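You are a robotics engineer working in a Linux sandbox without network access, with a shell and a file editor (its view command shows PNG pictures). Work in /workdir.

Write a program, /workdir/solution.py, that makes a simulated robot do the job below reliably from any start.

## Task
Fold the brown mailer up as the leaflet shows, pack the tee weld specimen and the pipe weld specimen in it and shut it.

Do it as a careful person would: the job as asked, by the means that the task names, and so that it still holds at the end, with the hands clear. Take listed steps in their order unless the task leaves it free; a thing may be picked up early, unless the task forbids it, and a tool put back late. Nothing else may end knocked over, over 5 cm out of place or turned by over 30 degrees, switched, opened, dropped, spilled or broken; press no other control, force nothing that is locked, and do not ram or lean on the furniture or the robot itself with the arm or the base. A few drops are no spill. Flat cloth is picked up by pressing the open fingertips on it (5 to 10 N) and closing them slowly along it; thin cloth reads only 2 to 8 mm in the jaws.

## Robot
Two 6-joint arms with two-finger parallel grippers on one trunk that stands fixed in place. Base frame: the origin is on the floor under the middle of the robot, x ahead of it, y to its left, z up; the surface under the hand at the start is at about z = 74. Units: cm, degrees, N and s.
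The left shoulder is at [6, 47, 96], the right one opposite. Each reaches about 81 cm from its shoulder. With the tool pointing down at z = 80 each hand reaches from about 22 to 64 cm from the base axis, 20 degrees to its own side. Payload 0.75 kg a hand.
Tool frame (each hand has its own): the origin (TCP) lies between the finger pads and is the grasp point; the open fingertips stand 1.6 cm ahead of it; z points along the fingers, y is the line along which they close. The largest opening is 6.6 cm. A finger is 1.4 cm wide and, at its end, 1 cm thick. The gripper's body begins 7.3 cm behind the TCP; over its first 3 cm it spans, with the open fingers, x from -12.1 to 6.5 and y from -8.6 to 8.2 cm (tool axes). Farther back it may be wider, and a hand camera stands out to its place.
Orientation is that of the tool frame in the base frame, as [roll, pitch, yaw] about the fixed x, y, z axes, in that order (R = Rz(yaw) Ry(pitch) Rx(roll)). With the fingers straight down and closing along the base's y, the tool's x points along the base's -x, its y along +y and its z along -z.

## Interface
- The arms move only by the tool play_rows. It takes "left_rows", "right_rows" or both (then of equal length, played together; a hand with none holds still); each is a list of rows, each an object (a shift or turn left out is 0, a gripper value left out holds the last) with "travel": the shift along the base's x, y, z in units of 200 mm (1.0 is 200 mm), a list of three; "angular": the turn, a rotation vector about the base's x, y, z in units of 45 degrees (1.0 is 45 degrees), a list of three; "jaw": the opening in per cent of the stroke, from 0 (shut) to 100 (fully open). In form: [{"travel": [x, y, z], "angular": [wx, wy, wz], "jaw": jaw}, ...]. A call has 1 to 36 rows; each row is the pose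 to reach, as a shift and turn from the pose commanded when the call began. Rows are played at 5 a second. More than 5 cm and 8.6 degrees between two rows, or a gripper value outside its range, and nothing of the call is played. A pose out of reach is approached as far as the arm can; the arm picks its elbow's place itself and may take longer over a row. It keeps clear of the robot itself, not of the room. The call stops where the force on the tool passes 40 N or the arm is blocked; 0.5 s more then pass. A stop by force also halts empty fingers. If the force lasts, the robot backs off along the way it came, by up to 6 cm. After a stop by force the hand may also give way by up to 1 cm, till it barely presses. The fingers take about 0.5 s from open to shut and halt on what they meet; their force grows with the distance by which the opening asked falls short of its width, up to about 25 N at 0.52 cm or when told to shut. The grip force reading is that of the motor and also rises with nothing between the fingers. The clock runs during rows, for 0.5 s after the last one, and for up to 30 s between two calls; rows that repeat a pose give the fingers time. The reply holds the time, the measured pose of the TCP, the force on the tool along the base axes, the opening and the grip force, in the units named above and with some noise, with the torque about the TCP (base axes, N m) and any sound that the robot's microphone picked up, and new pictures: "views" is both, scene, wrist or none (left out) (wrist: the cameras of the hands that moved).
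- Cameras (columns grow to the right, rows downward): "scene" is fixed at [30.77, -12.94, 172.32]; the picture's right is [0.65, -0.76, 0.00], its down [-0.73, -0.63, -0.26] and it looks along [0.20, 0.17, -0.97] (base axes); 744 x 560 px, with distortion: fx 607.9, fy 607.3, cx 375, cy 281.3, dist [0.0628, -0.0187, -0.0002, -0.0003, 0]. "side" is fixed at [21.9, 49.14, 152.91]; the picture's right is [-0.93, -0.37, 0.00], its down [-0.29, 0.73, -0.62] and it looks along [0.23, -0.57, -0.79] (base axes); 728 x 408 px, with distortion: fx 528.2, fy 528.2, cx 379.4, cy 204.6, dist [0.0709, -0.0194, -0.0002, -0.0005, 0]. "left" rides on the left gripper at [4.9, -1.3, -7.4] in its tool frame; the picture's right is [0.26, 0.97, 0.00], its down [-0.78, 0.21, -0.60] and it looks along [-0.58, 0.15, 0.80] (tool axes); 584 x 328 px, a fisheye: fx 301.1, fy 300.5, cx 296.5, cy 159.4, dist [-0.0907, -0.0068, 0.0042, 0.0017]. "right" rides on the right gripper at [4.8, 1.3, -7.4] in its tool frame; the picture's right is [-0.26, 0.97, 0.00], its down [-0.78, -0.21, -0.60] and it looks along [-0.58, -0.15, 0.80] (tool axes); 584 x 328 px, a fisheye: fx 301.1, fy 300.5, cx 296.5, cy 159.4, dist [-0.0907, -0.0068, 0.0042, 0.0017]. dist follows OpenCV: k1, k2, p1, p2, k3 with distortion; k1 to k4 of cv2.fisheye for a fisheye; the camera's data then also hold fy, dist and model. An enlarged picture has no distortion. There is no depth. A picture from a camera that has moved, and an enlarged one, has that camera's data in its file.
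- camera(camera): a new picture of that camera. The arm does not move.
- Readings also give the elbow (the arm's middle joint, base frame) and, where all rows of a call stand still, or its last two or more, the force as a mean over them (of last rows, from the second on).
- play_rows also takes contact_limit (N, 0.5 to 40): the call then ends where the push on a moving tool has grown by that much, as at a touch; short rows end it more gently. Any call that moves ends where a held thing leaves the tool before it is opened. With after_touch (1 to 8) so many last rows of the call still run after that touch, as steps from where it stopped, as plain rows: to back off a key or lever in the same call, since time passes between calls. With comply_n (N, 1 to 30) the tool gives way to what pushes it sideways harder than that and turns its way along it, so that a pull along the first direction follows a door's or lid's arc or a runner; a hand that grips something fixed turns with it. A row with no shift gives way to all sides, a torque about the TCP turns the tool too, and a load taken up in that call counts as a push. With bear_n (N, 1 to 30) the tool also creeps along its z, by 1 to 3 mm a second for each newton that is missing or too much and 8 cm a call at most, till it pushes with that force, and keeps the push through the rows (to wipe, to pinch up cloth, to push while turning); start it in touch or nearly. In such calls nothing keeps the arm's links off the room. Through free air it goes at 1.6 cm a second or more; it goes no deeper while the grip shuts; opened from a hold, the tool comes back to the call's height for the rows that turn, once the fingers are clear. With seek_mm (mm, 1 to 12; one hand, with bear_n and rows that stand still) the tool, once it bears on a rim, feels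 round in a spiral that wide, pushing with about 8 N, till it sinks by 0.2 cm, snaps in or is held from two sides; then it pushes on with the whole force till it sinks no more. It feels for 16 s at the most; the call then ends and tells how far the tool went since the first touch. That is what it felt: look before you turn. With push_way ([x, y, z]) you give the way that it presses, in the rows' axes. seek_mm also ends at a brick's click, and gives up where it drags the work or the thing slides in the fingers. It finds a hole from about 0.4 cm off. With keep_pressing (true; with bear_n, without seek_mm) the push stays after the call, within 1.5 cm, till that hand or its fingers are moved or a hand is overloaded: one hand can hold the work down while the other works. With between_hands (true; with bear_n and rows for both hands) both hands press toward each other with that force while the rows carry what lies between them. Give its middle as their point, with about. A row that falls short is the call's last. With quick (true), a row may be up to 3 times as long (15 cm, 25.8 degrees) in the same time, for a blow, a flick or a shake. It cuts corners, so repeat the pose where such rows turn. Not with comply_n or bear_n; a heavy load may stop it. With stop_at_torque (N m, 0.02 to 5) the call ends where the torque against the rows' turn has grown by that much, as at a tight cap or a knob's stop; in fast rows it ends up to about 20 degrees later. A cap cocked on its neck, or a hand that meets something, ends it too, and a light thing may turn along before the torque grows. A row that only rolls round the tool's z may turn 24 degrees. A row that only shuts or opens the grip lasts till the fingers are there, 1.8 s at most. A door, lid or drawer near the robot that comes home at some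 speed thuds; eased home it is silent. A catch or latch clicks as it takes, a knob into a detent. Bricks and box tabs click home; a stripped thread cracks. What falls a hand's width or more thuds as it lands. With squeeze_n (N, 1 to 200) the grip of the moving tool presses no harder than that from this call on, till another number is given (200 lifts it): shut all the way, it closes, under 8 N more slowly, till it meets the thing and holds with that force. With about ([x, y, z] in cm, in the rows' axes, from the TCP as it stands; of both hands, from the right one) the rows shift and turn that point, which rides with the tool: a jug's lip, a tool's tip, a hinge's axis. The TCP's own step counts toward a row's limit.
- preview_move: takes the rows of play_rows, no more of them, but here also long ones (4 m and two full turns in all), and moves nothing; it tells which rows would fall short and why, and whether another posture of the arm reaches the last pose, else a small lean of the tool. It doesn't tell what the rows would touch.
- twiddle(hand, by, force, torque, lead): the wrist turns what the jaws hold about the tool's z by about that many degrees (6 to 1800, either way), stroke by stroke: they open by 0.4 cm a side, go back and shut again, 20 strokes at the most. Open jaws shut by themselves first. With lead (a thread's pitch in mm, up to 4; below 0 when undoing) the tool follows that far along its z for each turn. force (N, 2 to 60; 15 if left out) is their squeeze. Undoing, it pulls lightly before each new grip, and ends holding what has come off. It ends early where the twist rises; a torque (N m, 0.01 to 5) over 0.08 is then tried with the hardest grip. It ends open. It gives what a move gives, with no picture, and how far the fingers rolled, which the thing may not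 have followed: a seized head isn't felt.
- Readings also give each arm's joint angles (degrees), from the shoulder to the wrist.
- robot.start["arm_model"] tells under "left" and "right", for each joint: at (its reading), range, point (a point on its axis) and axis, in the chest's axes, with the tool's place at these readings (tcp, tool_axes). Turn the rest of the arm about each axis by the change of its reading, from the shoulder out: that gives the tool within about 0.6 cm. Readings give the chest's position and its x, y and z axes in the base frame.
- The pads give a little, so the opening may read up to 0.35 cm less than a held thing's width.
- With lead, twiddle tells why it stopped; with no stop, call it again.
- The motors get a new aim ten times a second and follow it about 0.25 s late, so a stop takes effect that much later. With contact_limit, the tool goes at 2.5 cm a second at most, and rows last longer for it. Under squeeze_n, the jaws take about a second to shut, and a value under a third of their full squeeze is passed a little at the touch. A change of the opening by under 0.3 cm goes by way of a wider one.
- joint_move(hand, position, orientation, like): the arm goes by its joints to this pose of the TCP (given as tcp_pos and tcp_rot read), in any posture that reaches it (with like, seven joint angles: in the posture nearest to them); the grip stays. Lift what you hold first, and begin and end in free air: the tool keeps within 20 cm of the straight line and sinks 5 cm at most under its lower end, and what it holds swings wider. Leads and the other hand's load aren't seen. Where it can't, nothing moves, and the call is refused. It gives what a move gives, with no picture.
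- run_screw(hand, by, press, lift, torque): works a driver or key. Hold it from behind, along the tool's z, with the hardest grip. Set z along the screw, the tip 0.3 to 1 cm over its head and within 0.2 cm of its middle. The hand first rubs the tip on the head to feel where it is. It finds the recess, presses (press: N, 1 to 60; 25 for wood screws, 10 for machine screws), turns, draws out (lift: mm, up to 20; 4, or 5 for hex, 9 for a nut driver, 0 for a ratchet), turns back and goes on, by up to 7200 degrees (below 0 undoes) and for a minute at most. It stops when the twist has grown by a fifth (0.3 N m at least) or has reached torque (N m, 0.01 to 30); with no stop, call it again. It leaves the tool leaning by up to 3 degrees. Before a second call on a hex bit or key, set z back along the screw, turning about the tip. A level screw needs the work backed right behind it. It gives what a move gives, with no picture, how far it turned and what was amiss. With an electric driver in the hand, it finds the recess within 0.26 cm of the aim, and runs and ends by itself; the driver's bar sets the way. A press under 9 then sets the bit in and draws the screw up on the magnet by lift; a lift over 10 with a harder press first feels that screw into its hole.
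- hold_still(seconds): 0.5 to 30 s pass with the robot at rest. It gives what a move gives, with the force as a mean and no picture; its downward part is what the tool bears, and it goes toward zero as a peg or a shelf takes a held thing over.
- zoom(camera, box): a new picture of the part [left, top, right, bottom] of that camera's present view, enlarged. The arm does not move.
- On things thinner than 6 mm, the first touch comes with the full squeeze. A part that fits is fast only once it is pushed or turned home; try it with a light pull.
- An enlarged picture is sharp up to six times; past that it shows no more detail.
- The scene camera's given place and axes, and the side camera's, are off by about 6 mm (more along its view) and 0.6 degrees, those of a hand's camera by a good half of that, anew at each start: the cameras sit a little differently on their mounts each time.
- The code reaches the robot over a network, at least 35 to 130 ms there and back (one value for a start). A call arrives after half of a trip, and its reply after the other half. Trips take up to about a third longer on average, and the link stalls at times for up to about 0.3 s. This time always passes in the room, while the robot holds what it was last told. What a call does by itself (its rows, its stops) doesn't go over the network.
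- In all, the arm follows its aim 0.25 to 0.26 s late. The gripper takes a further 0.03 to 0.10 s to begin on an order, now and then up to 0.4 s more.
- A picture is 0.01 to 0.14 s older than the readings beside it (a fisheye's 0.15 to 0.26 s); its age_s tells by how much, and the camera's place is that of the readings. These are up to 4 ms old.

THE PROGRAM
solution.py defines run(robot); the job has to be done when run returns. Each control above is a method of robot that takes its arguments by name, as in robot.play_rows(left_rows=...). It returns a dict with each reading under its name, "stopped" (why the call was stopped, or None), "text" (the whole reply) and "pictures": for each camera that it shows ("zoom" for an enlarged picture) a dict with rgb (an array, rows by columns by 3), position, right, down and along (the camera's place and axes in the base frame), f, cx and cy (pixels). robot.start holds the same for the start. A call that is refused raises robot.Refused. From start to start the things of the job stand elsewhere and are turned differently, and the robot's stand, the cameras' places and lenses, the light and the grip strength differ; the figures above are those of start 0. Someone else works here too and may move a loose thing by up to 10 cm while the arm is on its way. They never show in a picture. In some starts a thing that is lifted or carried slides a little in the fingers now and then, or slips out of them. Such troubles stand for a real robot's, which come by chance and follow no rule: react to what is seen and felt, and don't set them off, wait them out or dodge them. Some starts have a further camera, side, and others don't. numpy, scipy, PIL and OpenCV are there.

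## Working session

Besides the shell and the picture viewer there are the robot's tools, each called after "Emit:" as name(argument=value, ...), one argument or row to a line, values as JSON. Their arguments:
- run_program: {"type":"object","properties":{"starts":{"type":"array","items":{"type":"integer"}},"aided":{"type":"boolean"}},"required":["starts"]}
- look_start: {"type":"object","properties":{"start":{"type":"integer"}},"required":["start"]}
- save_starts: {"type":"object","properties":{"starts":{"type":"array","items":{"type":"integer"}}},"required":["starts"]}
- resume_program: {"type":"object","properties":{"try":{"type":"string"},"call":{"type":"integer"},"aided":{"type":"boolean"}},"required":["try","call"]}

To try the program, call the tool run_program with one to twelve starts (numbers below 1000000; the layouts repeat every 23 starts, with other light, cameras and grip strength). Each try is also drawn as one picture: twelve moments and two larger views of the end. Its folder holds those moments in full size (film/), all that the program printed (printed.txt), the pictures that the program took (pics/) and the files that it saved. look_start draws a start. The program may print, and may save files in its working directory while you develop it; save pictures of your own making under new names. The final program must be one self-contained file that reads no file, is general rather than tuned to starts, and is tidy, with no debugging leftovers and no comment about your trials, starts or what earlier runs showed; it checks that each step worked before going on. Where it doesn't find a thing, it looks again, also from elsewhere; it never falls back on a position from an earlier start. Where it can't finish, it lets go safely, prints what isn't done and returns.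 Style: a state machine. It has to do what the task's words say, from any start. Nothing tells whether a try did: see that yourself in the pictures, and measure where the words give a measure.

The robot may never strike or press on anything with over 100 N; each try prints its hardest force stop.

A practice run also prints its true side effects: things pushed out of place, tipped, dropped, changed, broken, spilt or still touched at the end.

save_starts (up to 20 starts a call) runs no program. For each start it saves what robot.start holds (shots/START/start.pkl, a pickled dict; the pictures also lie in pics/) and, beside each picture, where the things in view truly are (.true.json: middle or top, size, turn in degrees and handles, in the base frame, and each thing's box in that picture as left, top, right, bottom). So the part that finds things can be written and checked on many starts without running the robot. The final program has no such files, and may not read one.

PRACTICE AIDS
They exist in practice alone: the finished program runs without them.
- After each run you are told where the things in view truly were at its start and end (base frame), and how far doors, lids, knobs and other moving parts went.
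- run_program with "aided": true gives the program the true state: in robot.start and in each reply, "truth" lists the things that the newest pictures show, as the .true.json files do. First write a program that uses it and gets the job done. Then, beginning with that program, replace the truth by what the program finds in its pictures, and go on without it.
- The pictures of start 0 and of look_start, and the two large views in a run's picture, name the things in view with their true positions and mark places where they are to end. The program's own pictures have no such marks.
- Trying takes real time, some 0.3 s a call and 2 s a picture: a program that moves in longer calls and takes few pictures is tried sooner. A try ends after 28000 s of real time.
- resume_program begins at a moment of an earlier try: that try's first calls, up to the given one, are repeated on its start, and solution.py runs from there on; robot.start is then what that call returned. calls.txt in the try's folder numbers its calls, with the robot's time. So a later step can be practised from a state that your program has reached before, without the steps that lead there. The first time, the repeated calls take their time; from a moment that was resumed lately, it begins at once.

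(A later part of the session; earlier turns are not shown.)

```bash
cd /workdir && ls && ls dev && wc -l dev/*.py
```

```text
dev
pics
runs
shots
solution.py
start0
w
arm.py
cal.py
cal2.py
cal3.py
cal4.py
cal5.py
cali.py
clear.py
dbg.py
dj.py
e1.py
e2.py
e3.py
e4.py
geo.py
grip.py
l.sh
lay.py
lib0.py
mk.py
mk.sh
mock.py
mont.py
reach.py
search.py
see.py
t_cal.py
t_find.py
t_grip.py
t_lag.py
t_look.py
task.py
task2.py
task3.py
  271 dev/arm.py
   56 dev/cal.py
   46 dev/cal2.py
   36 dev/cal3.py
   33 dev/cal4.py
   24 dev/cal5.py
   71 dev/cali.py
   39 dev/clear.py
   23 dev/dbg.py
   92 dev/dj.py
   20 dev/e1.py
   21 dev/e2.py
   20 dev/e3.py
   25 dev/e4.py
  211 dev/geo.py
   14 dev/grip.py
   15 dev/lay.py
  109 dev/lib0.py
   12 dev/mk.py
   56 dev/mock.py
   17 dev/mont.py
   13 dev/reach.py
   58 dev/search.py
  132 dev/see.py
   24 dev/t_cal.py
    9 dev/t_find.py
   15 dev/t_grip.py
   16 dev/t_lag.py
    5 dev/t_look.py
  160 dev/task.py
  136 dev/task2.py
   90 dev/task3.py
 1869 total
```

```bash
cd /workdir && cat dev/geo.py dev/arm.py
```

```text
import re
import cv2
import numpy as np
from scipy.optimize import least_squares
from scipy.spatial.transform import Rotation

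HANDS = ('left', 'right')
TABLE = 74.0
EYE = np.eye(3)
X, Y, Z = EYE


# ---------------------------------------------------------------- geometry

def vec(*a):
    return np.array(a, float)


def unit(v):
    v = np.asarray(v, float)
    return v / np.linalg.norm(v)


def rot(axis, degrees):
    """Rotation about a unit axis."""
    x, y, z = axis
    K = np.array([[0, -z, y], [z, 0, -x], [-y, x, 0]])
    a = np.radians(degrees)
    return EYE + np.sin(a) * K + (1 - np.cos(a)) * (K @ K)


def rot_of(v):
    return Rotation.from_rotvec(v).as_matrix()


def rotvec(R):
    return Rotation.from_matrix(R).as_rotvec()


def from_euler(angles):
    return Rotation.from_euler('xyz', angles, degrees=True).as_matrix()


def sind(a):
    return np.sin(np.radians(a))


def cosd(a):
    return np.cos(np.radians(a))


def wrap(a):
    return (a + 180.0) % 360.0 - 180.0


class View:
    """A picture with its camera; the pose (position, axes) may be corrected."""

    def __init__(self, picture):
        self.rgb = picture['rgb']
        self.h, self.w = self.rgb.shape[:2]
        self.position = vec(*picture['position'])
        axes = np.array([picture['right'], picture['down'], picture['along']], float).T
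        u, _, vt = np.linalg.svd(axes)
        self.axes = u @ vt
        self.f = vec(picture['f'], picture.get('fy') or picture['f'])
        self.c = vec(picture['cx'], picture['cy'])
        self.fisheye = picture.get('model') == 'fisheye'
        self.dist = picture.get('dist')

    def pixels(self, d):
        """Pixels of points given in the camera's axes."""
        k = self.dist
        if self.fisheye:
            r = np.maximum(np.hypot(d[..., 0], d[..., 1]), 1e-9)
            t = np.minimum(np.arctan2(r, d[..., 2]), 1.7)
            t2 = t * t
            s = t * (1 + t2 * (k[0] + t2 * (k[1] + t2 * (k[2] + t2 * k[3])))) / r
        else:
            s = 1 / np.maximum(d[..., 2], 0.5)
            if k is not None:
                r2 = np.minimum((d[..., 0] ** 2 + d[..., 1] ** 2) * s * s, 1.5)
                s = s * (1 + r2 * (k[0] + r2 * (k[1] + r2 * k[4])))
        return self.c + self.f * d[..., :2] * s[..., None]

    def project(self, points):
        return self.pixels((np.asarray(points, float) - self.position) @ self.axes)

    def rays(self, pixels):
        """Unit directions, in the base frame, of the rays through pixels."""
        m = (np.asarray(pixels, float) - self.c) / self.f
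        rd = np.maximum(np.linalg.norm(m, axis=-1), 1e-9)
        k, r = self.dist, rd
        for _ in range(8 if k is not None else 0):
            r2 = r * r
            last = r2 * (k[2] + r2 * k[3]) if self.fisheye else r2 * k[4]
            r = rd / (1 + r2 * (k[0] + r2 * (k[1] + last)))
        t = r if self.fisheye else np.arctan(r)
        d = np.concatenate([m * (np.sin(t) / rd)[..., None], np.cos(t)[..., None]], -1)
        return d @ self.axes.T

    def on_plane(self, pixels, z):
        d = self.rays(pixels)
        return self.position + d * ((z - self.position[2]) / np.minimum(d[..., 2], -1e-3))[..., None]

    def inside(self, pixels, margin=0):
        return ((pixels[..., 0] >= margin) & (pixels[..., 0] <= self.w - 1 - margin)
                & (pixels[..., 1] >= margin) & (pixels[..., 1] <= self.h - 1 - margin))


def sample(image, pixels):
    p = np.asarray(pixels, np.float32)
    flat = p.reshape(-1, p.shape[-2], 2) if p.ndim > 2 else p[None]
    out = cv2.remap(image, flat[..., 0], flat[..., 1], cv2.INTER_LINEAR, borderMode=cv2.BORDER_REPLICATE)
    return out.reshape(p.shape[:-1] + image.shape[2:])


# ---------------------------------------------------------------- the mailer's blank
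# Box frame: origin on the table under the floor's middle, x along the floor's long side, y toward the lid.

CARD = 0.3
HALF_X, HALF_Y, WALL, LID = 9.34, 5.14, 5.9, 9.96
EAR_X, WING_X = 9.0, 8.21
SIDES = (('R', 1), ('L', -1))


def make_panels():
    """name -> (parent, hinge point, hinge axis, outline); a positive angle folds up and inward."""
    def both(half):
        return half + [(-x, y) for x, y in half[::-1]]

    def arc(cx, cy, r, a0, a1, n):
        return [(cx + r * cosd(a), cy + r * sind(a)) for a in np.linspace(a0, a1, n)]

    panels = {
        'floor': (None, None, None, both([(9.34, -5.14), (9.34, 5.14)])),
        'front': ('floor', (0, -5.14), -X, [(-9.0, -5.14), (-9.0, -11.0)] + arc(0, -11.0, 1.1, 180, 0, 5)
                  + [(9.0, -11.0), (9.0, -5.14)]),
        'back': ('floor', (0, 5.14), X, both([(9.0, 5.14), (9.0, 11.04)])),
        'lid': ('back', (0, 11.04), X, both([(8.21, 11.04), (8.21, 21.0)])),
        'tuck': ('lid', (0, 21.0), X, both([(7.74, 21.0)] + arc(5.54, 23.97, 2.2, 0, 90, 4))),
    }
    ear = [(9.0, 5.47), (13.3, 5.47), (13.72, 5.9), (13.72, 9.22), (11.25, 10.66), (9.0, 10.83)]
    wing = [(8.21, 11.33), (9.05, 11.43), (9.87, 11.78), (10.5, 12.2), (11.6, 13.25), (12.42, 14.3),
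            (13.15, 15.52), (13.15, 18.48), (8.21, 20.33)]
    inner = [(15.89, -4.83), (21.6, -4.53), (21.6, -1.0), (21.9, -0.75), (21.9, 0.75), (21.6, 1.0),
             (21.6, 4.53), (15.89, 4.83)]
    for name, s in SIDES:
        def side(parent, x, outline, flip=1):
            return parent, (s * x, 0), -s * Y, [(s * a, flip * b) for a, b in outline][::s * flip]
        panels['fear' + name] = side('front', 9.0, ear, -1)
        panels['bear' + name] = side('back', 9.0, ear)
        panels['wing' + name] = side('lid', 8.21, wing)
        panels['outer' + name] = side('floor', 9.34, [(9.34, -5.28), (15.23, -5.28), (15.23, 5.28), (9.34, 5.28)])
        panels['top' + name] = side('outer' + name, 15.23, [(15.23, -4.87), (15.89, -4.87), (15.89, 4.87), (15.23, 4.87)])
        panels['inner' + name] = side('top' + name, 15.89, inner)
    return panels


PANELS = make_panels()
NAMES = list(PANELS)
MID = CARD / 2


def placements(angles):
    """name -> (R, t) that take a panel's flat coordinates to the box frame."""
    out = {}
    for name, (parent, point, axis, _) in PANELS.items():
        if parent is None:
            out[name] = (EYE, vec(0, 0, MID))
            continue
        Rp, tp = out[parent]
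        R = rot(axis, angles.get(name, 0.0))
        p = vec(*point, 0)
        out[name] = (Rp @ R, tp + Rp @ (p - R @ p))
    return out


def edge_points(outline, spacing):
    """Points along an outline with their outward normals."""
    points, normals = [], []
    poly = np.array(outline, float)
    for a, b in zip(poly, np.roll(poly, -1, 0)):
        length = np.linalg.norm(b - a)
        n = max(1, int(round(length / spacing)))
        d = (b - a) / length
        for f in (np.arange(n) + 0.5) / n:
            points.append([*(a + (b - a) * f), 0])
            normals.append([d[1], -d[0], 0])
    return np.array(points), np.array(normals)


def within(outline, points):
    """Which of the plane's points lie inside an outline."""
    a = np.array(outline, float)
    b = np.roll(a, -1, 0)
    x, y = points[:, :1], points[:, 1:2]
    crosses = (a[:, 1] > y) != (b[:, 1] > y)
    at = a[:, 0] + (y - a[:, 1]) * (b[:, 0] - a[:, 0]) / np.where(b[:, 1] == a[:, 1], 1e-9, b[:, 1] - a[:, 1])
    return (crosses & (x < at)).sum(1) % 2 == 1


def flat_rim(spacing):
    """The flat blank's outer edge: points and normals."""
    parts = [edge_points(p[3], spacing) for p in PANELS.values()]
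    points, normals = (np.concatenate(a) for a in zip(*parts))
    free = np.ones(len(points), bool)
    for panel in PANELS.values():
        for d in (0.1, 0.5, 0.9):
            free &= ~within(panel[3], points + d * normals)
    return points[free], normals[free]


# ---------------------------------------------------------------- arms
# A hand's pose is (tip, R): the point between the fingers' ends and the tool's axes, both as they truly are.

JOINTS = [0, 1, 3, 4, 5, 6]
HOME = vec(55, 20, 75, 0, 85, 55)
TIP = 1.6
STROKE = 6.6
DOWN = np.diag([-1.0, 1.0, -1.0])


class Trouble(Exception):
    """A step could not be carried out as planned."""


class Arm:
    """Kinematics of one arm, with the errors of its readings and of its servos."""

    def __init__(self, name, start):
        self.name = name
        self.side = 1 if name == 'left' else -1
        model = start['arm_model'][name]
        origin, axes = vec(*start['chest position']), np.array(start['chest axes'], float).T
        self.axes = np.array([unit(axes @ model['axis'][j]) for j in JOINTS])
        self.points = np.array([origin + axes @ model['point'][j] for j in JOINTS])
        self.q0 = vec(*model['at'])[JOINTS]
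        self.low, self.high = np.array(model['range'], float)[JOINTS].T
        u, _, vt = np.linalg.svd(axes @ np.array(model['tool_axes'], float).T)
        self.R0 = u @ vt
        self.tip0 = origin + axes @ model['tcp'] + TIP * self.R0[:, 2]
        self.offset = np.zeros(6)                   # true minus read joint angles
        self.mount = np.zeros(6)                    # error of the hand camera's place, tool axes
        self.lift = 0.0                             # error of the tip's height, as felt on the table
        self.way = np.zeros(6)                      # the way each joint last turned
        self.trim = np.zeros(6)                     # what the servo model leaves over, here and now
        self.jaw = STROKE
        self.take(start)
        self.order = self.read
        self.rest_here()

    def take(self, reply):
        R = from_euler(reply[self.name + '_tcp_rot'])
        self.read = (vec(*reply[self.name + '_tcp_pos']) + TIP * R[:, 2], R)
        self.q = vec(*reply[self.name + '_joint angles'])[JOINTS]
        self.gap = reply[self.name + '_finger_gap']

    def rest_here(self):
        self.aim_q = self.q + self.offset
        self.aim = self.pose()

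    def chain(self, q):
        """Tip, tool axes, and each joint's axis and a point on it."""
        R, t = EYE, np.zeros(3)
        axes, points = np.empty((6, 3)), np.empty((6, 3))
        for j in range(6):
            axes[j], points[j] = R @ self.axes[j], R @ self.points[j] + t
            R = R @ rot(self.axes[j], q[j] - self.q0[j])
            t = points[j] - R @ self.points[j]
        return R @ self.tip0 + t, R @ self.R0, axes, points

    def correction(self, q, offset):
        """The rigid move (R, t) that takes a read place of the hand to the true one."""
        p0, R0 = self.chain(q)[:2]
        p1, R1 = self.chain(q + offset)[:2]
        D = R1 @ R0.T
        return D, p1 - D @ p0

    def pose(self):
        D, t = self.correction(self.q, self.offset)
        return D @ self.read[0] + t + self.lift * Z, D @ self.read[1]

    def solve(self, tip, R, seed=None, margin=1.0):
        """True joint angles for a pose, or None where it is out of reach."""
        q = (self.aim_q if seed is None else seed).copy()
        for _ in range(40):
            p, Rq, axes, points = self.chain(q)
            error = np.r_[tip - self.lift * Z - p, 15 * rotvec(R @ Rq.T)]
            if np.abs(error).max() < 0.003:
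                if seed is HOME:
                    q[3:] = wrap(q[3:] if q[4] > 0 else q[3:] * (1, -1, 1) + (180, 0, 180))
                    return self.solve(tip, R, q, margin)
                read = q - self.offset
                ok = np.all(read > self.low + margin) and np.all(read < self.high - margin) and read[2] > 20
                return q if ok else None
            J = np.r_[np.cross(axes, p - points).T, 15 * axes.T]
            step = np.degrees(np.linalg.solve(J.T @ J + 0.05 * np.eye(6), J.T @ error))
            q += step * min(1, 20 / np.abs(step).max())
        return None

    def weight(self, q):
        """Rough torque of the arm's own weight about each joint, N m."""
        p, R, axes, points = self.chain(q)
        masses = ((0.8, (points[1] + points[2]) / 2, 1), (0.45, (points[2] + points[3]) / 2, 2),
                  (0.4, (points[3] + points[4]) / 2, 3), (0.7, p + R @ vec(-1, 0, -11.6), 5))
        torque = np.zeros(6)
        for m, centre, last in masses:
            n = last + 1
            torque[:n] += (axes[:n] * np.cross(centre - points[:n], -0.098 * m * Z)).sum(1)
        return torque

    def order_for(self, q, way):
        """The pose to command so that the joints truly come to rest at q."""
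        load = self.weight(q)
        sag = vec(0, 0.43, 0, 0, 0, 0) + vec(0, 0.09, 0.17, 0.15, 0.3, 0) * load
        friction = vec(0.1, 0.03, 0, 0.05, 0.1, 0.12) + vec(0, 0.1, 0.11, 0.2, 0.2, 0) * np.abs(load)
        return self.chain(q - self.offset - sag + friction * way + self.trim)[:2]

    def error(self):
        return self.pose()[0] - self.aim[0]

    def between(self, a, b, f):
        """The stop a share f along a leg: the tip goes straight and the wrist's joints turn evenly."""
        tip, jaw, q = (a[i] + f * (b[i] - a[i]) for i in (0, 2, 3))
        for _ in range(12):
            p, R, axes, points = self.chain(q)
            error = tip - self.lift * Z - p
            if np.abs(error).max() < 0.003:
                return tip, R, jaw, q
            q[:3] += np.clip(np.degrees(np.linalg.solve(np.cross(axes[:3], p - points[:3]).T, error)), -10, 10)
        raise Trouble('the %s hand cannot pass %s' % (self.name, np.round(tip, 1)))


class Body:
    """Both arms and the cameras."""

    def __init__(self, robot):
        self.robot = robot
        self.reply = robot.start
        self.arms = {h: Arm(h, robot.start) for h in HANDS}
        self.left, self.right = self.arms['left'], self.arms['right']

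    def take(self, reply):
        self.reply = reply
        for arm in self.arms.values():
            arm.take(reply)
        return reply

    def send(self, arm, q):
        """Sends an arm to joint angles; this also fixes the commanded pose anew."""
        arm.trim[:] = 0
        p, R = arm.order = arm.order_for(q, arm.way)
        arm.aim_q, tip = q, arm.chain(q)
        arm.aim = (tip[0] + arm.lift * Z, tip[1])
        self.take(self.robot.joint_move(
            hand=arm.name, position=(p - TIP * R[:, 2]).tolist(), like=np.insert(q - arm.offset, 2, 0).tolist(),
            orientation=Rotation.from_matrix(R).as_euler('xyz', degrees=True).tolist()))

    def recover(self, arm):
        """After a stop, tells an arm to stay where it is."""
        arm.way = np.zeros(6)
        try:
            self.send(arm, arm.q + arm.offset)
        except self.robot.Refused:
            arm.order = arm.read
            arm.rest_here()

    def jump(self, arm, tip, R):
        """Goes by the joints to a pose in free air."""
        q = arm.solve(tip, R, HOME)
        if q is None:
            raise Trouble('the %s hand cannot reach its place' % arm.name)
        arm.way = np.sign(q - arm.aim_q)
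        self.send(arm, q)
        if self.reply['stopped']:
            self.recover(arm)
            raise Trouble('the %s arm was stopped on its way' % arm.name)

    def move(self, paths, speed=None, hold=0, **options):
        """Leads hands through waypoints (tip, R, jaw); None keeps the last value. paths: arm -> waypoints.

        Without a speed it is a move through free air, on which the wrist may unwind.
        """
        keys = {}
        for arm, path in paths.items():
            keys[arm] = [(*arm.aim, arm.jaw, arm.aim_q)]
            for point in path:
                last = keys[arm][-1]
                tip, R, jaw = (old if new is None else new for new, old in zip(point, last))
                q = arm.solve(tip, R, last[3] if speed else HOME)
                if q is None:
                    raise Trouble('the %s hand cannot reach %s' % (arm.name, np.round(tip, 1)))
                keys[arm].append((tip, R, jaw, q))
        speed = speed or 16.0
        stops = {arm: [] for arm in keys}
        for i in range(1, max(len(k) for k in keys.values())):
            ends = {arm: [k[min(j, len(k) - 1)] for j in (i - 1, i)] for arm, k in keys.items()}
            need = 1
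            for arm, (a, b) in ends.items():
                axes = [arm.chain(a[3] + f * (b[3] - a[3]))[1] for f in np.linspace(0, 1, 7)]
                turn = 6 * max(np.degrees(np.linalg.norm(rotvec(B @ A.T))) for A, B in zip(axes, axes[1:]))
                need = max(need, np.linalg.norm(b[0] - a[0]) / (speed / 5), abs(b[2] - a[2]) / (speed / 4),
                           turn / min(speed / 2, 7.0), np.abs(b[3] - a[3]).max() / 9)
            n = int(np.ceil(need - 1e-6))
            for arm, (a, b) in ends.items():
                stops[arm] += [arm.between(a, b, (k + 1) / n) for k in range(n)]
        steps = {}
        for arm, row in stops.items():
            if np.linalg.norm(row[-1][0] - arm.aim[0]) > 12:
                arm.trim[:] = 0
            way, turned, steps[arm] = arm.way, arm.aim_q, []
            for tip, R, jaw, q in row + row[-1:] * hold:
                moved = np.abs(q - turned) > 0.05
                way, turned = np.where(moved, np.sign(q - turned), way), np.where(moved, q, turned)
                steps[arm].append((arm.order_for(q, way), jaw, (tip, R), q, way))
        return self.play(steps, **options)

    def creep(self, arm, shift, rows):
        """Shifts a hand slowly and evenly, taking up the joints' friction on the way."""
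        (tip, R), q0, way0 = arm.aim, arm.aim_q, arm.way
        q = arm.solve(tip + shift, R)
        if q is None:
            raise Trouble('the %s hand cannot reach %s' % (arm.name, np.round(tip + shift, 1)))
        way = np.where(np.abs(q - q0) > 0.05, np.sign(q - q0), way0)
        return self.play({arm: [(arm.order_for(q0 + f * (q - q0), way0 + f * (way - way0)), arm.jaw,
                                 (tip + f * shift, R), q0 + f * (q - q0), way) for f in np.linspace(0, 1, rows + 1)[1:]]})

    def play(self, steps, carrying=False, **options):
        """Plays the steps. Card that slides in the fingers stops a call; that matters only when carrying."""
        count, done, slips = len(next(iter(steps.values()))), 0, 0
        while done < count:
            size = int(np.ceil((count - done) / np.ceil((count - done) / 36)))
            rows = {}
            for arm, part in steps.items():
                p0, R0 = arm.order
                rows[arm.name + '_rows'] = [
                    dict(travel=((p - TIP * R[:, 2] - p0 + TIP * R0[:, 2]) / 20).tolist(),
                         angular=(np.degrees(rotvec(R @ R0.T)) / 45).tolist(),
                         jaw=float(np.clip(100 * jaw / STROKE, 0, 100))) for (p, R), jaw, *_ in part[done:done + size]]
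            reply = self.take(self.robot.play_rows(**rows, **options))
            stopped = reply['stopped']
            row = re.search(r'row (\d+)', stopped or '')
            done += min(int(row.group(1)), size) if row else size
            for arm, part in steps.items():
                arm.order, arm.jaw, arm.aim, arm.aim_q, arm.way = part[done - 1]
            if stopped or 'out of reach' in reply['text']:
                for arm in steps:
                    self.recover(arm)
                slips += 1
                if carrying or slips > 4 or 'left the tool' not in (stopped or ''):
                    raise Trouble(stopped or 'a pose was out of reach')
                done -= 1
        return self.reply

    def go(self, arm, *path, **options):
        return self.move({arm: [tuple(p) + (None,) * (3 - len(p)) for p in path]}, **options)

    def settle(self, *arms, within=0.12):
        """In free air, corrects what the servos fall short of their aim."""
        self.wait()
        for _ in range(3):
            steps = {}
            for arm in arms:
                q = arm.solve(*arm.pose(), margin=-5)
                if q is None or np.linalg.norm(arm.error()) < within:
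                    continue
                short = np.clip(arm.aim_q - q, -0.7, 0.7)
                short[np.abs(short) < 0.06] = 0
                arm.trim += 0.8 * short
                way = np.where(short != 0, np.sign(short), arm.way)
                steps[arm] = [(arm.order_for(arm.aim_q, way), arm.jaw, arm.aim, arm.aim_q, way)] * 3
            if not steps:
                break
            self.play(steps)

    def wait(self, seconds=0.5):
        self.take(self.robot.hold_still(seconds=seconds))

    def picture(self, camera):
        self.seen = self.robot.camera(camera=camera)
        return self.seen['pictures'][camera]
```

```bash
cd /workdir && cat dev/task.py dev/task2.py dev/task3.py
```

```text
# ---------------------------------------------------------------- the job

OPEN = STROKE
CALIBRATION = ((0, 0, 0, 27), (-45, 10, -50, 24), (-80, 25, -90, 22), (-165, 15, -70, 24), (-110, 0, 0, 22),
               (70, 15, -70, 24), (0, 35, -90, 22), (0, 20, -10, 20), (20, 0, 0, 18), (-30, 40, -120, 20))


def clearance(R, jaw):
    """How far the lowest corner of the fingers lies under their middle."""
    return abs(R[2, 1]) * (1.0 + jaw / 2) + abs(R[2, 0]) * 0.7


def against(point, normal, R, jaw=0.0):
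    """The pose in which the fingers' end touches a face at a point."""
    n = np.abs(normal @ R)
    return point + normal * (0.7 * n[0] + (1.0 + jaw / 2) * n[1] + CARD / 2), R, jaw


def span(a, b, step=8):
    return np.linspace(a, b, 1 + max(1, int(np.ceil(abs(b - a) / step))))[1:]


class Job(Body):
    """Places and azimuths are given in the box frame for the right side; s = -1 mirrors them."""

    def __init__(self, robot):
        super().__init__(robot)
        self.box = None

    def hand(self, s):
        return self.right if s > 0 else self.left

    def at(self, s, x, y, z):
        return self.box.world(s * x, y, z)

    def facing(self, s, spin, tilt=0.0, toward=0.0):
        return self.box.R @ (tool(spin, tilt, toward) if s > 0 else tool(180 - spin, tilt, 180 - toward))

    def park_pose(self, arm):
        return vec(30, 38 * arm.side, 92), tool(0), OPEN

    def on(self, name, s, x, y, **angles):
        """A point of a panel, given on the flat blank, and the normal of the panel's outer face."""
        R, t = placements({**self.box.angles, **angles})[name]
        return self.box.world(R @ vec(s * x, y, 0) + t), -self.box.R @ R[:, 2]

    def bent(self, name, most):
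        """Notes where a crease is expected to spring back to."""
        self.box.angles[name] = 0.56 * (most - 10)

    # ------------------------------------------------------------ finding and calibrating

    def survey(self):
        for arm in self.arms.values():
            self.jump(arm, *self.park_pose(arm)[:2])
        self.box, share = find_blank(colours(View(self.picture('scene'))))
        if share < 0.4:
            raise Trouble('the flat mailer was not found')

    def calibrate(self):
        shots = []
        for arm in (self.left, self.right):
            s, count = arm.side, 0
            for spin, tilt, toward, height in CALIBRATION:
                R = tool(spin * s, tilt, toward * s)
                sight = R @ unit((-0.58, 0.15 * s, 0.8))
                tip = self.box.world(-4 * s, 3, 0) - sight * height / max(-sight[2], 0.6) - R @ vec(4.9, 0, -9)
                tip[0], tip[2] = np.clip(tip[0], 28, 42), max(tip[2], TABLE + 8)
                while arm.solve(tip, R, HOME, 5) is None and tip[1] * s < 40:
                    tip[1] += 2 * s
                self.go(arm, (tip, R))
                self.wait(0.7)
                shot = Shot(arm, self.picture(arm.name))
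                if shot.measure(self.box, search=True):
                    shots.append(shot)
                    count += 1
            self.go(arm, self.park_pose(arm))
            if count < 6:
                raise Trouble('the %s hand saw too little of the mailer' % arm.name)
        fit_arms([self.left, self.right], [(self.box, shots)])

    # ------------------------------------------------------------ touching

    def press(self, spots, depth=0.65, level=CARD):
        """Sets hands down on the card or the table. spots: arm -> (point on the table, R, jaw)."""
        def pose(arm, height):
            point, R, jaw = spots[arm]
            give = 1.3 * min(height, 0) * R[:, 2] * (1, 1, 0)
            return point + give + (level + clearance(R, jaw) + height) * Z, R, jaw
        self.move({arm: [pose(arm, 3), pose(arm, 0.8)] for arm in spots})
        self.settle(*spots)
        self.move({arm: [pose(arm, -depth)] for arm in spots}, speed=2.5, hold=1)
        return {arm: arm.pose()[0][2] - pose(arm, 0)[0][2] for arm in spots}

    def rise(self, *arms, by=4.0):
        self.move({arm: [(arm.aim[0] + by * Z, None, None)] for arm in arms}, speed=8)

    def drag(self, goal, grips):
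        """Slides the mailer to goal with both hands pressing on it. grips: arm -> (x, y) in the box frame."""
        start = self.box
        turn = wrap(goal.yaw - start.yaw)
        stages = [Box(start.x + f * (goal.x - start.x), start.y + f * (goal.y - start.y), start.yaw + f * turn)
                  for f in np.linspace(0, 1, 2 + int(abs(turn) / 8))]
        paths = {}
        for arm, spot in grips.items():
            for tilt in (0, 12, 24, 36, None):
                if tilt is None:
                    raise Trouble('the %s hand cannot follow the mailer' % arm.name)
                R = tool(0, tilt, -55 * arm.side)
                path = [(b.world(*spot, 0), R, 0.0) for b in stages]
                if all(arm.solve(p, R, HOME, 8) is not None for p, _, _ in path):
                    break
            paths[arm] = path
        self.move({arm: [(path[0][0] + 10 * Z, *path[0][1:])] for arm, path in paths.items()})
        felt = self.press({arm: path[0] for arm, path in paths.items()})
        self.note('drag pressed', felt.values())
        self.move({arm: [(vec(p[0], p[1], arm.aim[0][2]), R, jaw) for p, R, jaw in path[1:]]
                   for arm, path in paths.items()}, speed=5, hold=2)
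        self.note('dragged')
        self.box = Box(goal.x, goal.y, goal.yaw, start.angles)
        self.rise(*grips, by=10)

    def peel(self, arm, holder, hinge, out, width, R, to, preload=1.5):
        """Raises a flap that lies flat: a finger presses on its edge and takes it along by friction."""
        felt = self.press({arm: (hinge + (width + 1.45) * out, R, 0.0)}, depth=0.5, level=0)[arm]
        ground = np.clip(felt, -0.3, 0.3) + clearance(R, 0)
        self.note('peel touched', felt)
        edge = hinge + (width + 1.0 - preload) * out
        self.move({arm: [(vec(*edge[:2], arm.aim[0][2]), None, None)], holder: [(holder.aim[0] + 0.5 * out, None, None)]}, speed=5)
        self.note('peel pushed')
        for k in range(2):
            self.creep(arm, 0.5 * Z, 6)
            self.note('creep')
        for a in span(8, to, 15):
            height = width * sind(min(a, 58))
            inward = np.interp(a, (30, 75), (preload, 0.2))
            self.go(arm, (hinge + (width * cosd(a) + 1.0 - inward) * out + (height + ground) * Z,), speed=5)
            self.note('peel', a)

    # ------------------------------------------------------------ steps

    def square_up(self):
        goal = Box(min(self.box.x, 34.0), 0, -90)
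        self.drag(goal, {self.left: (-14, 0), self.right: (14, 0)})
        self.look()

    def lift_wing(self):
        hold = self.facing(1, 135, 25, 45)
        R = self.facing(1, 90, 21, 72)
        self.move({self.left: [(self.at(1, -6, 16.7, 6), hold, 0)], self.right: [(self.at(1, 15, 16.7, 6), R, 0)]})
        self.note('holder', self.press({self.left: (self.at(1, -6, 16.7, 0), hold, 0)}).values())
        self.peel(self.right, self.left, self.at(1, WING_X, 16.7, 0), self.box.R @ X, 4.94, R, 88)
        self.wait(4)
        self.go(self.right, (self.at(1, 14, 16.7, 5.0),), (self.at(1, 14, 16.7, 9),), speed=8)
        self.rise(self.left)
        self.box.angles['wingR'] = 46
        self.look()

    def wing_grip(self, back, wing, lead=0.0, play=0.0, out=0.0):
        """Fingers astride the right wing's edge; they are steeper than the wing by lead."""
        edge = self.on('wingR', 1, 13.15, 17.0, back=back, lid=0, wingR=wing)[0]
        R = self.box.R @ placements({'back': back, 'wingR': wing + lead})['wingR'][0]
        across = 2.1 * sind(lead) / cosd(lead)
        return edge + R @ vec(out - 2.1, 0, across / 2), R @ np.array([-Y, Z, -X]).T, across + 2 * play

    def lift_lid(self, most=86):
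        hold, spot = self.facing(-1, 70, 35, 100), self.at(-1, 3, 1, 0)
        wing = self.box.angles['wingR']
        lead = max(54 - wing, 0)
        start = self.wing_grip(0, wing, lead, 1.2, 4.5)
        self.move({self.left: [(spot + 8 * Z, hold, 0)], self.right: [(start[0] + 5 * Z, *start[1:]), start]})
        self.note('holder', self.press({self.left: (spot, hold, 0)}).values())
        self.settle(self.right)
        self.go(self.right, self.wing_grip(0, wing, lead, 1.2), self.wing_grip(0, wing, lead, 0.3), speed=5)
        self.go(self.right, *[self.wing_grip(0, wing + a, lead - a, 0.3) for a in span(0, lead)],
                self.wing_grip(0, wing + lead), speed=2, hold=2, squeeze_n=12)
        self.note('wing gripped')
        for a, b in ((0, 15), (15, 40), (40, 65), (65, most)):
            self.go(self.right, *[self.wing_grip(c, np.interp(c, (8, 70), (wing + lead, -16))) for c in span(a, b, 5)], speed=12)
            self.box.angles.update(back=b, wingR=np.interp(b, (8, 70), (wing + lead, -16)))
            self.note('lid', b)
        self.wait(8)
        self.go(self.right, *[self.wing_grip(c, -3) for c in span(most, 54)], speed=12)
        self.box.angles.update(back=50, wingR=0)
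        self.go(self.right, self.wing_grip(53, -3, 0, 1.3), self.wing_grip(53, -3, 0, 1.3, 6), speed=12, squeeze_n=200)
        self.note('let go')
        self.rise(self.left, by=8)
        self.look()

    def tip_up(self):
        """Presses the raised lid down, which tips the floor and the front wall up into the air."""
        R, back = self.facing(-1, 0, 22, 135), self.box.angles['back']

        def pose(angle, off=0.0):
            point, normal = self.on('lid', -1, 4.0, HALF_Y + 10.0, back=angle, lid=0)
            return against(point - off * normal, -normal, R)
        self.go(self.left, (pose(back)[0] + 5 * Z, R, 0), pose(back, 1.5))
        self.go(self.left, *[pose(a) for a in span(back, 2)], speed=6)
        self.box.angles['back'] = 0
        self.note('tipped')
        return back - 4

    def front_grip(self, wall, floor=0.0, lead=0.0, play=0.0, out=0.0):
        """Fingers astride the front wall's edge. Wall and floor are slopes; the fingers are steeper by lead."""
        hinge = vec(4.6, HALF_Y - 2 * HALF_Y * cosd(floor), 2 * HALF_Y * sind(floor) + 0.4)
        edge = hinge + WALL * vec(0, -cosd(wall), sind(wall))
        up, normal = vec(0, -cosd(wall + lead), sind(wall + lead)), vec(0, sind(wall + lead), cosd(wall + lead))
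        along = -up * cosd(8) - X * sind(8)
        across = 3.3 * sind(lead) / cosd(lead)
        return (self.box.world(edge + (out - 3.3) * up + across / 2 * normal),
                self.box.R @ np.array([np.cross(along, normal), -normal, along]).T, min(across + 2 * play, OPEN))

    def raise_front(self, most=110):
        slope = self.tip_up()
        lead = max(72 - slope, 0)
        self.go(self.right, self.front_grip(slope, slope, lead, 3, 12), self.front_grip(slope, slope, lead, 3, 5))
        self.settle(self.right)
        self.go(self.right, self.front_grip(slope, slope, lead, 3), self.front_grip(slope, slope, lead, 0.2), speed=6)
        self.go(self.right, *[self.front_grip(slope + a, slope, lead - a) for a in span(0, lead, 5)], speed=4, hold=2)
        self.note('gripped')
        self.go(self.left, (self.left.aim[0] + 14 * Z,), self.look_pose(-1))
        self.box = Box(*self.work, -90, {**self.box.angles, 'back': slope + 4})
        self.go(self.right, self.front_grip(slope + lead, slope), speed=6)
        self.go(self.right, *[self.front_grip(np.interp(f, (0, slope), (85, slope + lead)), f) for f in span(slope, 0, 5)], speed=10)
        self.box.angles['front'] = 85
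        self.go(self.right, *[self.front_grip(a) for a in span(85, most)], speed=10)
        self.box.angles['front'] = most
        self.wait(5)
        self.note('front', most)
        self.go(self.right, *[self.front_grip(a) for a in span(most, 80)], self.front_grip(60, 0, 20, 3), speed=10, hold=2)
        self.box.angles['front'] = 62
        self.rise(self.right, by=8)
        self.look()

    work = (36.5, 0)

    def hold_flap(self, s):
        """Presses a side flap on the table with open fingers."""
        arm, R, spot = self.hand(s), self.facing(s, 0, 18, 180), self.at(s, 17.8, 0, 0)
        self.go(arm, (spot + 12 * Z, R, OPEN))
        self.note('holder', self.press({arm: (spot, R, OPEN)}, depth=0.8).values())

    def sweep(self, arm, name, pose, a, b, speed=8):
        """Leads a hand along pose(angle) while a crease goes from a to b."""
        self.go(arm, *[pose(c) for c in span(a, b)], speed=speed)
        self.box.angles[name] = b
        self.note(name, b)

    def set_front(self, most=158):
        R = self.facing(1, 105, 20, 172)

        def pose(front, off=0.0):
            point, normal = self.on('front', 1, 3.2, -HALF_Y - np.interp(front, (90, 125), (4.9, 4.4)), front=front)
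            if front < 90:
                point, normal = point - cosd(front) * (self.box.R @ Y), -self.box.R @ Y
            return against(point + off * normal, normal, R)
        now = self.box.angles['front']
        start = pose(now, 1.3)
        self.go(self.right, (start[0] + 9 * Z, R, 0), start)
        for a, b in ((now, 90), (90, 125), (125, 140), (140, most)):
            self.sweep(self.right, 'front', pose, a, b)
        self.wait(10)
        self.note('held')
        self.sweep(self.right, 'front', pose, most, 70, 12)
        self.box.angles['front'] = 88
        self.rise(self.right, by=8)
        self.note('let go')

    def set_back(self, most=158):
        def pose(back, r=16.8, off=0.0):
            R = self.facing(1, 190, 58, np.interp(r, (12, 16.8), (216, np.interp(back, (45, 100), (178, 195)))))
            point, normal = self.on('back', 1, 6.2, HALF_Y + r, back=back)
            return against(point + off * normal, normal, R)
        now = self.box.angles['back']
        start = pose(now, off=2.5)
        outside = start[0] + self.box.R @ vec(8, 0, 0)
        self.go(self.right, (self.at(1, 20, -4, 16), start[1], 0), (outside,), start)
        self.sweep(self.right, 'back', pose, now, 100)
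        self.sweep(self.right, 'back', pose, 100, 128)
        for a, b in ((16.8, 12), (12, 8), (8, 4.5)):
            self.go(self.right, *[pose(128, r) for r in span(a, b, 1)], speed=8)
            self.note('slid', b)
        for a, b in ((128, 140), (140, most)):
            self.sweep(self.right, 'back', lambda c: pose(c, 4.5), a, b)
        self.wait(10)
        self.note('held')
        self.sweep(self.right, 'back', lambda c: pose(c, 4.5), most, 89, 10)
        self.box.angles['back'] = 88
        self.go(self.right, (self.right.aim[0] + self.box.R @ vec(11, 2, 2),), (self.at(1, 21, 0, 10),))
        self.note('let go')

    def unhold(self, s):
        self.rise(self.hand(s), by=12)
        self.look()

    def leaning(self, lean, R):
        """Tool axes turned so that the fingers point toward the lid by lean."""
        return rot(self.box.R @ X, lean) @ R

    def wall_grip(self, s, x, lean, jaw=0.0, height=2.2, roll=0.0):
        """Fingers astride the front wall; roll tips the mailer about the floor's edge on this hand's side."""
        point = self.on('front', s, x, -HALF_Y - 2.2, front=90 - (min(lean, 5) if jaw else lean))[0] + (height - 2.2) * Z
        edge, turn = self.at(s, HALF_X, 0, 0), rot(self.box.R @ Y, s * roll)
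        return edge + turn @ (point - edge), turn @ self.leaning(lean, self.facing(s, 0, 15, 180)), jaw

    def hold_wall(self, s, x):
        """Grips the front wall from above, at x toward the hand's own side."""
        arm = self.hand(s)
        self.go(arm, self.wall_grip(s, x, 25, 4, 14), self.wall_grip(s, x, 17, 4, 7.5))
        self.settle(arm)
        self.go(arm, self.wall_grip(s, x, 9, 4, 4.5), self.wall_grip(s, x, 4, 2), self.wall_grip(s, x, 4, 0.6), speed=6)
        self.go(arm, self.wall_grip(s, x, 4), speed=2, hold=3)
        self.box.angles['front'] = 86
        self.note('wall held')

    def leave_wall(self, s, x):
        self.go(self.hand(s), self.wall_grip(s, x, 4, 2.5), self.wall_grip(s, x, 10, 4, 4.5), self.wall_grip(s, x, 17, 4, 7.5),
                self.wall_grip(s, x, 25, 4, 14), speed=10)
        self.note('wall left')

    def fold_ear(self, s, wall, most=128):
        name, way = ('fear', -1) if wall == 'front' else ('bear', 1)
        name += 'R' if s > 0 else 'L'
        arm = self.hand(s)

        def pose(ear, off=0.0):
            toward = np.interp(ear, (0, 90), (180, 168) if way < 0 else (188, 162))
            R = self.facing(s, 150, np.interp(ear, (0, 90), (56, 60)), toward)
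            point, normal = self.on(name, s, EAR_X + np.interp(ear, (0, 90), (3.6, 3.3)), way * (HALF_Y + 3.0), **{name: ear})
            return against(point + off * normal, normal, R)
        now = self.box.angles[name]
        start = pose(now, 1.4)
        outside = start[0] + self.box.R @ vec(5 * s, 0, 1)
        self.go(arm, (outside + self.box.R @ vec(3 * s, 0, 4), start[1], 0), (outside,), start)
        for a, b in ((now, 45), (45, 90), (90, most)):
            self.sweep(arm, name, pose, a, b)
        self.wait(6)
        self.sweep(arm, name, pose, most, 60, 12)
        self.box.angles[name] = 70
        self.go(arm, (self.at(s, 20, 0, 8),))
        self.note('let go')

    def roll_side(self, s):
        arm, holder = self.hand(s), self.hand(-s)
        outer, top, inner = (n + ('R' if s > 0 else 'L') for n in ('outer', 'top', 'inner'))

        def under(angle):
            tilt = np.interp(angle, (20, 90), (55, 24))
            R = self.facing(s, np.interp(tilt, (24, 35, 45, 55), (265, 220, 175, 160)), tilt, 180)
            point, normal = self.on(inner, s, np.interp(angle, (35, 90), (20.1, 19.1)), -2, **{outer: angle, top: 0, inner: 0})
            return against(point + 1.5 * sind(max(35 - angle, 0)) * normal, normal, R)

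        def over(angle):
            tilt = np.interp(angle, (0, 90, 165), (24, 14, 0))
            R = self.leaning(np.interp(angle, (0, 60), (0, 8)), self.facing(s, np.interp(angle, (0, 30), (265, 270)), tilt, 180))
            point, normal = self.on(inner, s, np.interp(angle, (0, 60, 180), (19.1, 19.0, 21.0)), -2, **{outer: 90, top: angle / 2, inner: angle / 2})
            n = np.abs(normal @ R)
            finger = point + normal * (0.7 * n[0] + 0.5 * n[1] + CARD / 2)
            out = R[:, 1] * np.sign(R[:, 1] @ self.box.R @ X * s)
            room = HALF_X + np.interp(angle, (75, 120, 160, 180), (1.6, 0.5, 0.4, 0.1)) - s * self.box.local(finger)[0]
            jaw = np.clip(room / cosd(tilt) - 0.5, 0, OPEN * min(angle / 50, 1))
            return finger + out * (0.5 + jaw / 2), R, jaw
        start = under(14)
        self.go(arm, (start[0] + self.box.R @ vec(6 * s, 0, 5), start[1], 0), (start[0] + self.box.R @ vec(4 * s, 0, 0.3),))
        self.go(holder, *[self.wall_grip(-s, 5.5, 10, roll=a) for a in (5, 10)], speed=8)
        self.note('lifted')
        self.go(arm, start, speed=8)
        self.go(holder, *[self.wall_grip(-s, 5.5, 12, roll=a) for a in (5, 0)], speed=6)
        self.note('lowered')
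        for a, b in ((14, 35), (35, 60), (60, 75), (75, 90)):
            self.sweep(arm, outer, under, a, b)
        self.go(holder, self.wall_grip(-s, 5.5, 0), speed=6)
        self.note('upright')
        self.box.angles.update({'fear' + outer[-1]: 90, 'bear' + outer[-1]: 90})
        for a, b in ((0, 45), (45, 85), (85, 172)):
            self.go(arm, *[over(c) for c in span(a, b, 4)], speed=6)
            self.box.angles.update({top: b / 2, inner: b / 2})
            self.note('roll', b)
        self.go(arm, over(180), speed=2, hold=2)
        self.note('home')
        self.go(arm, (None, None, 0), speed=2, hold=3)
        self.note('pinched')
        self.go(arm, (None, None, 2.5), (arm.aim[0] - 8 * arm.aim[1][:, 2],), speed=8)
        self.note('let go')
```

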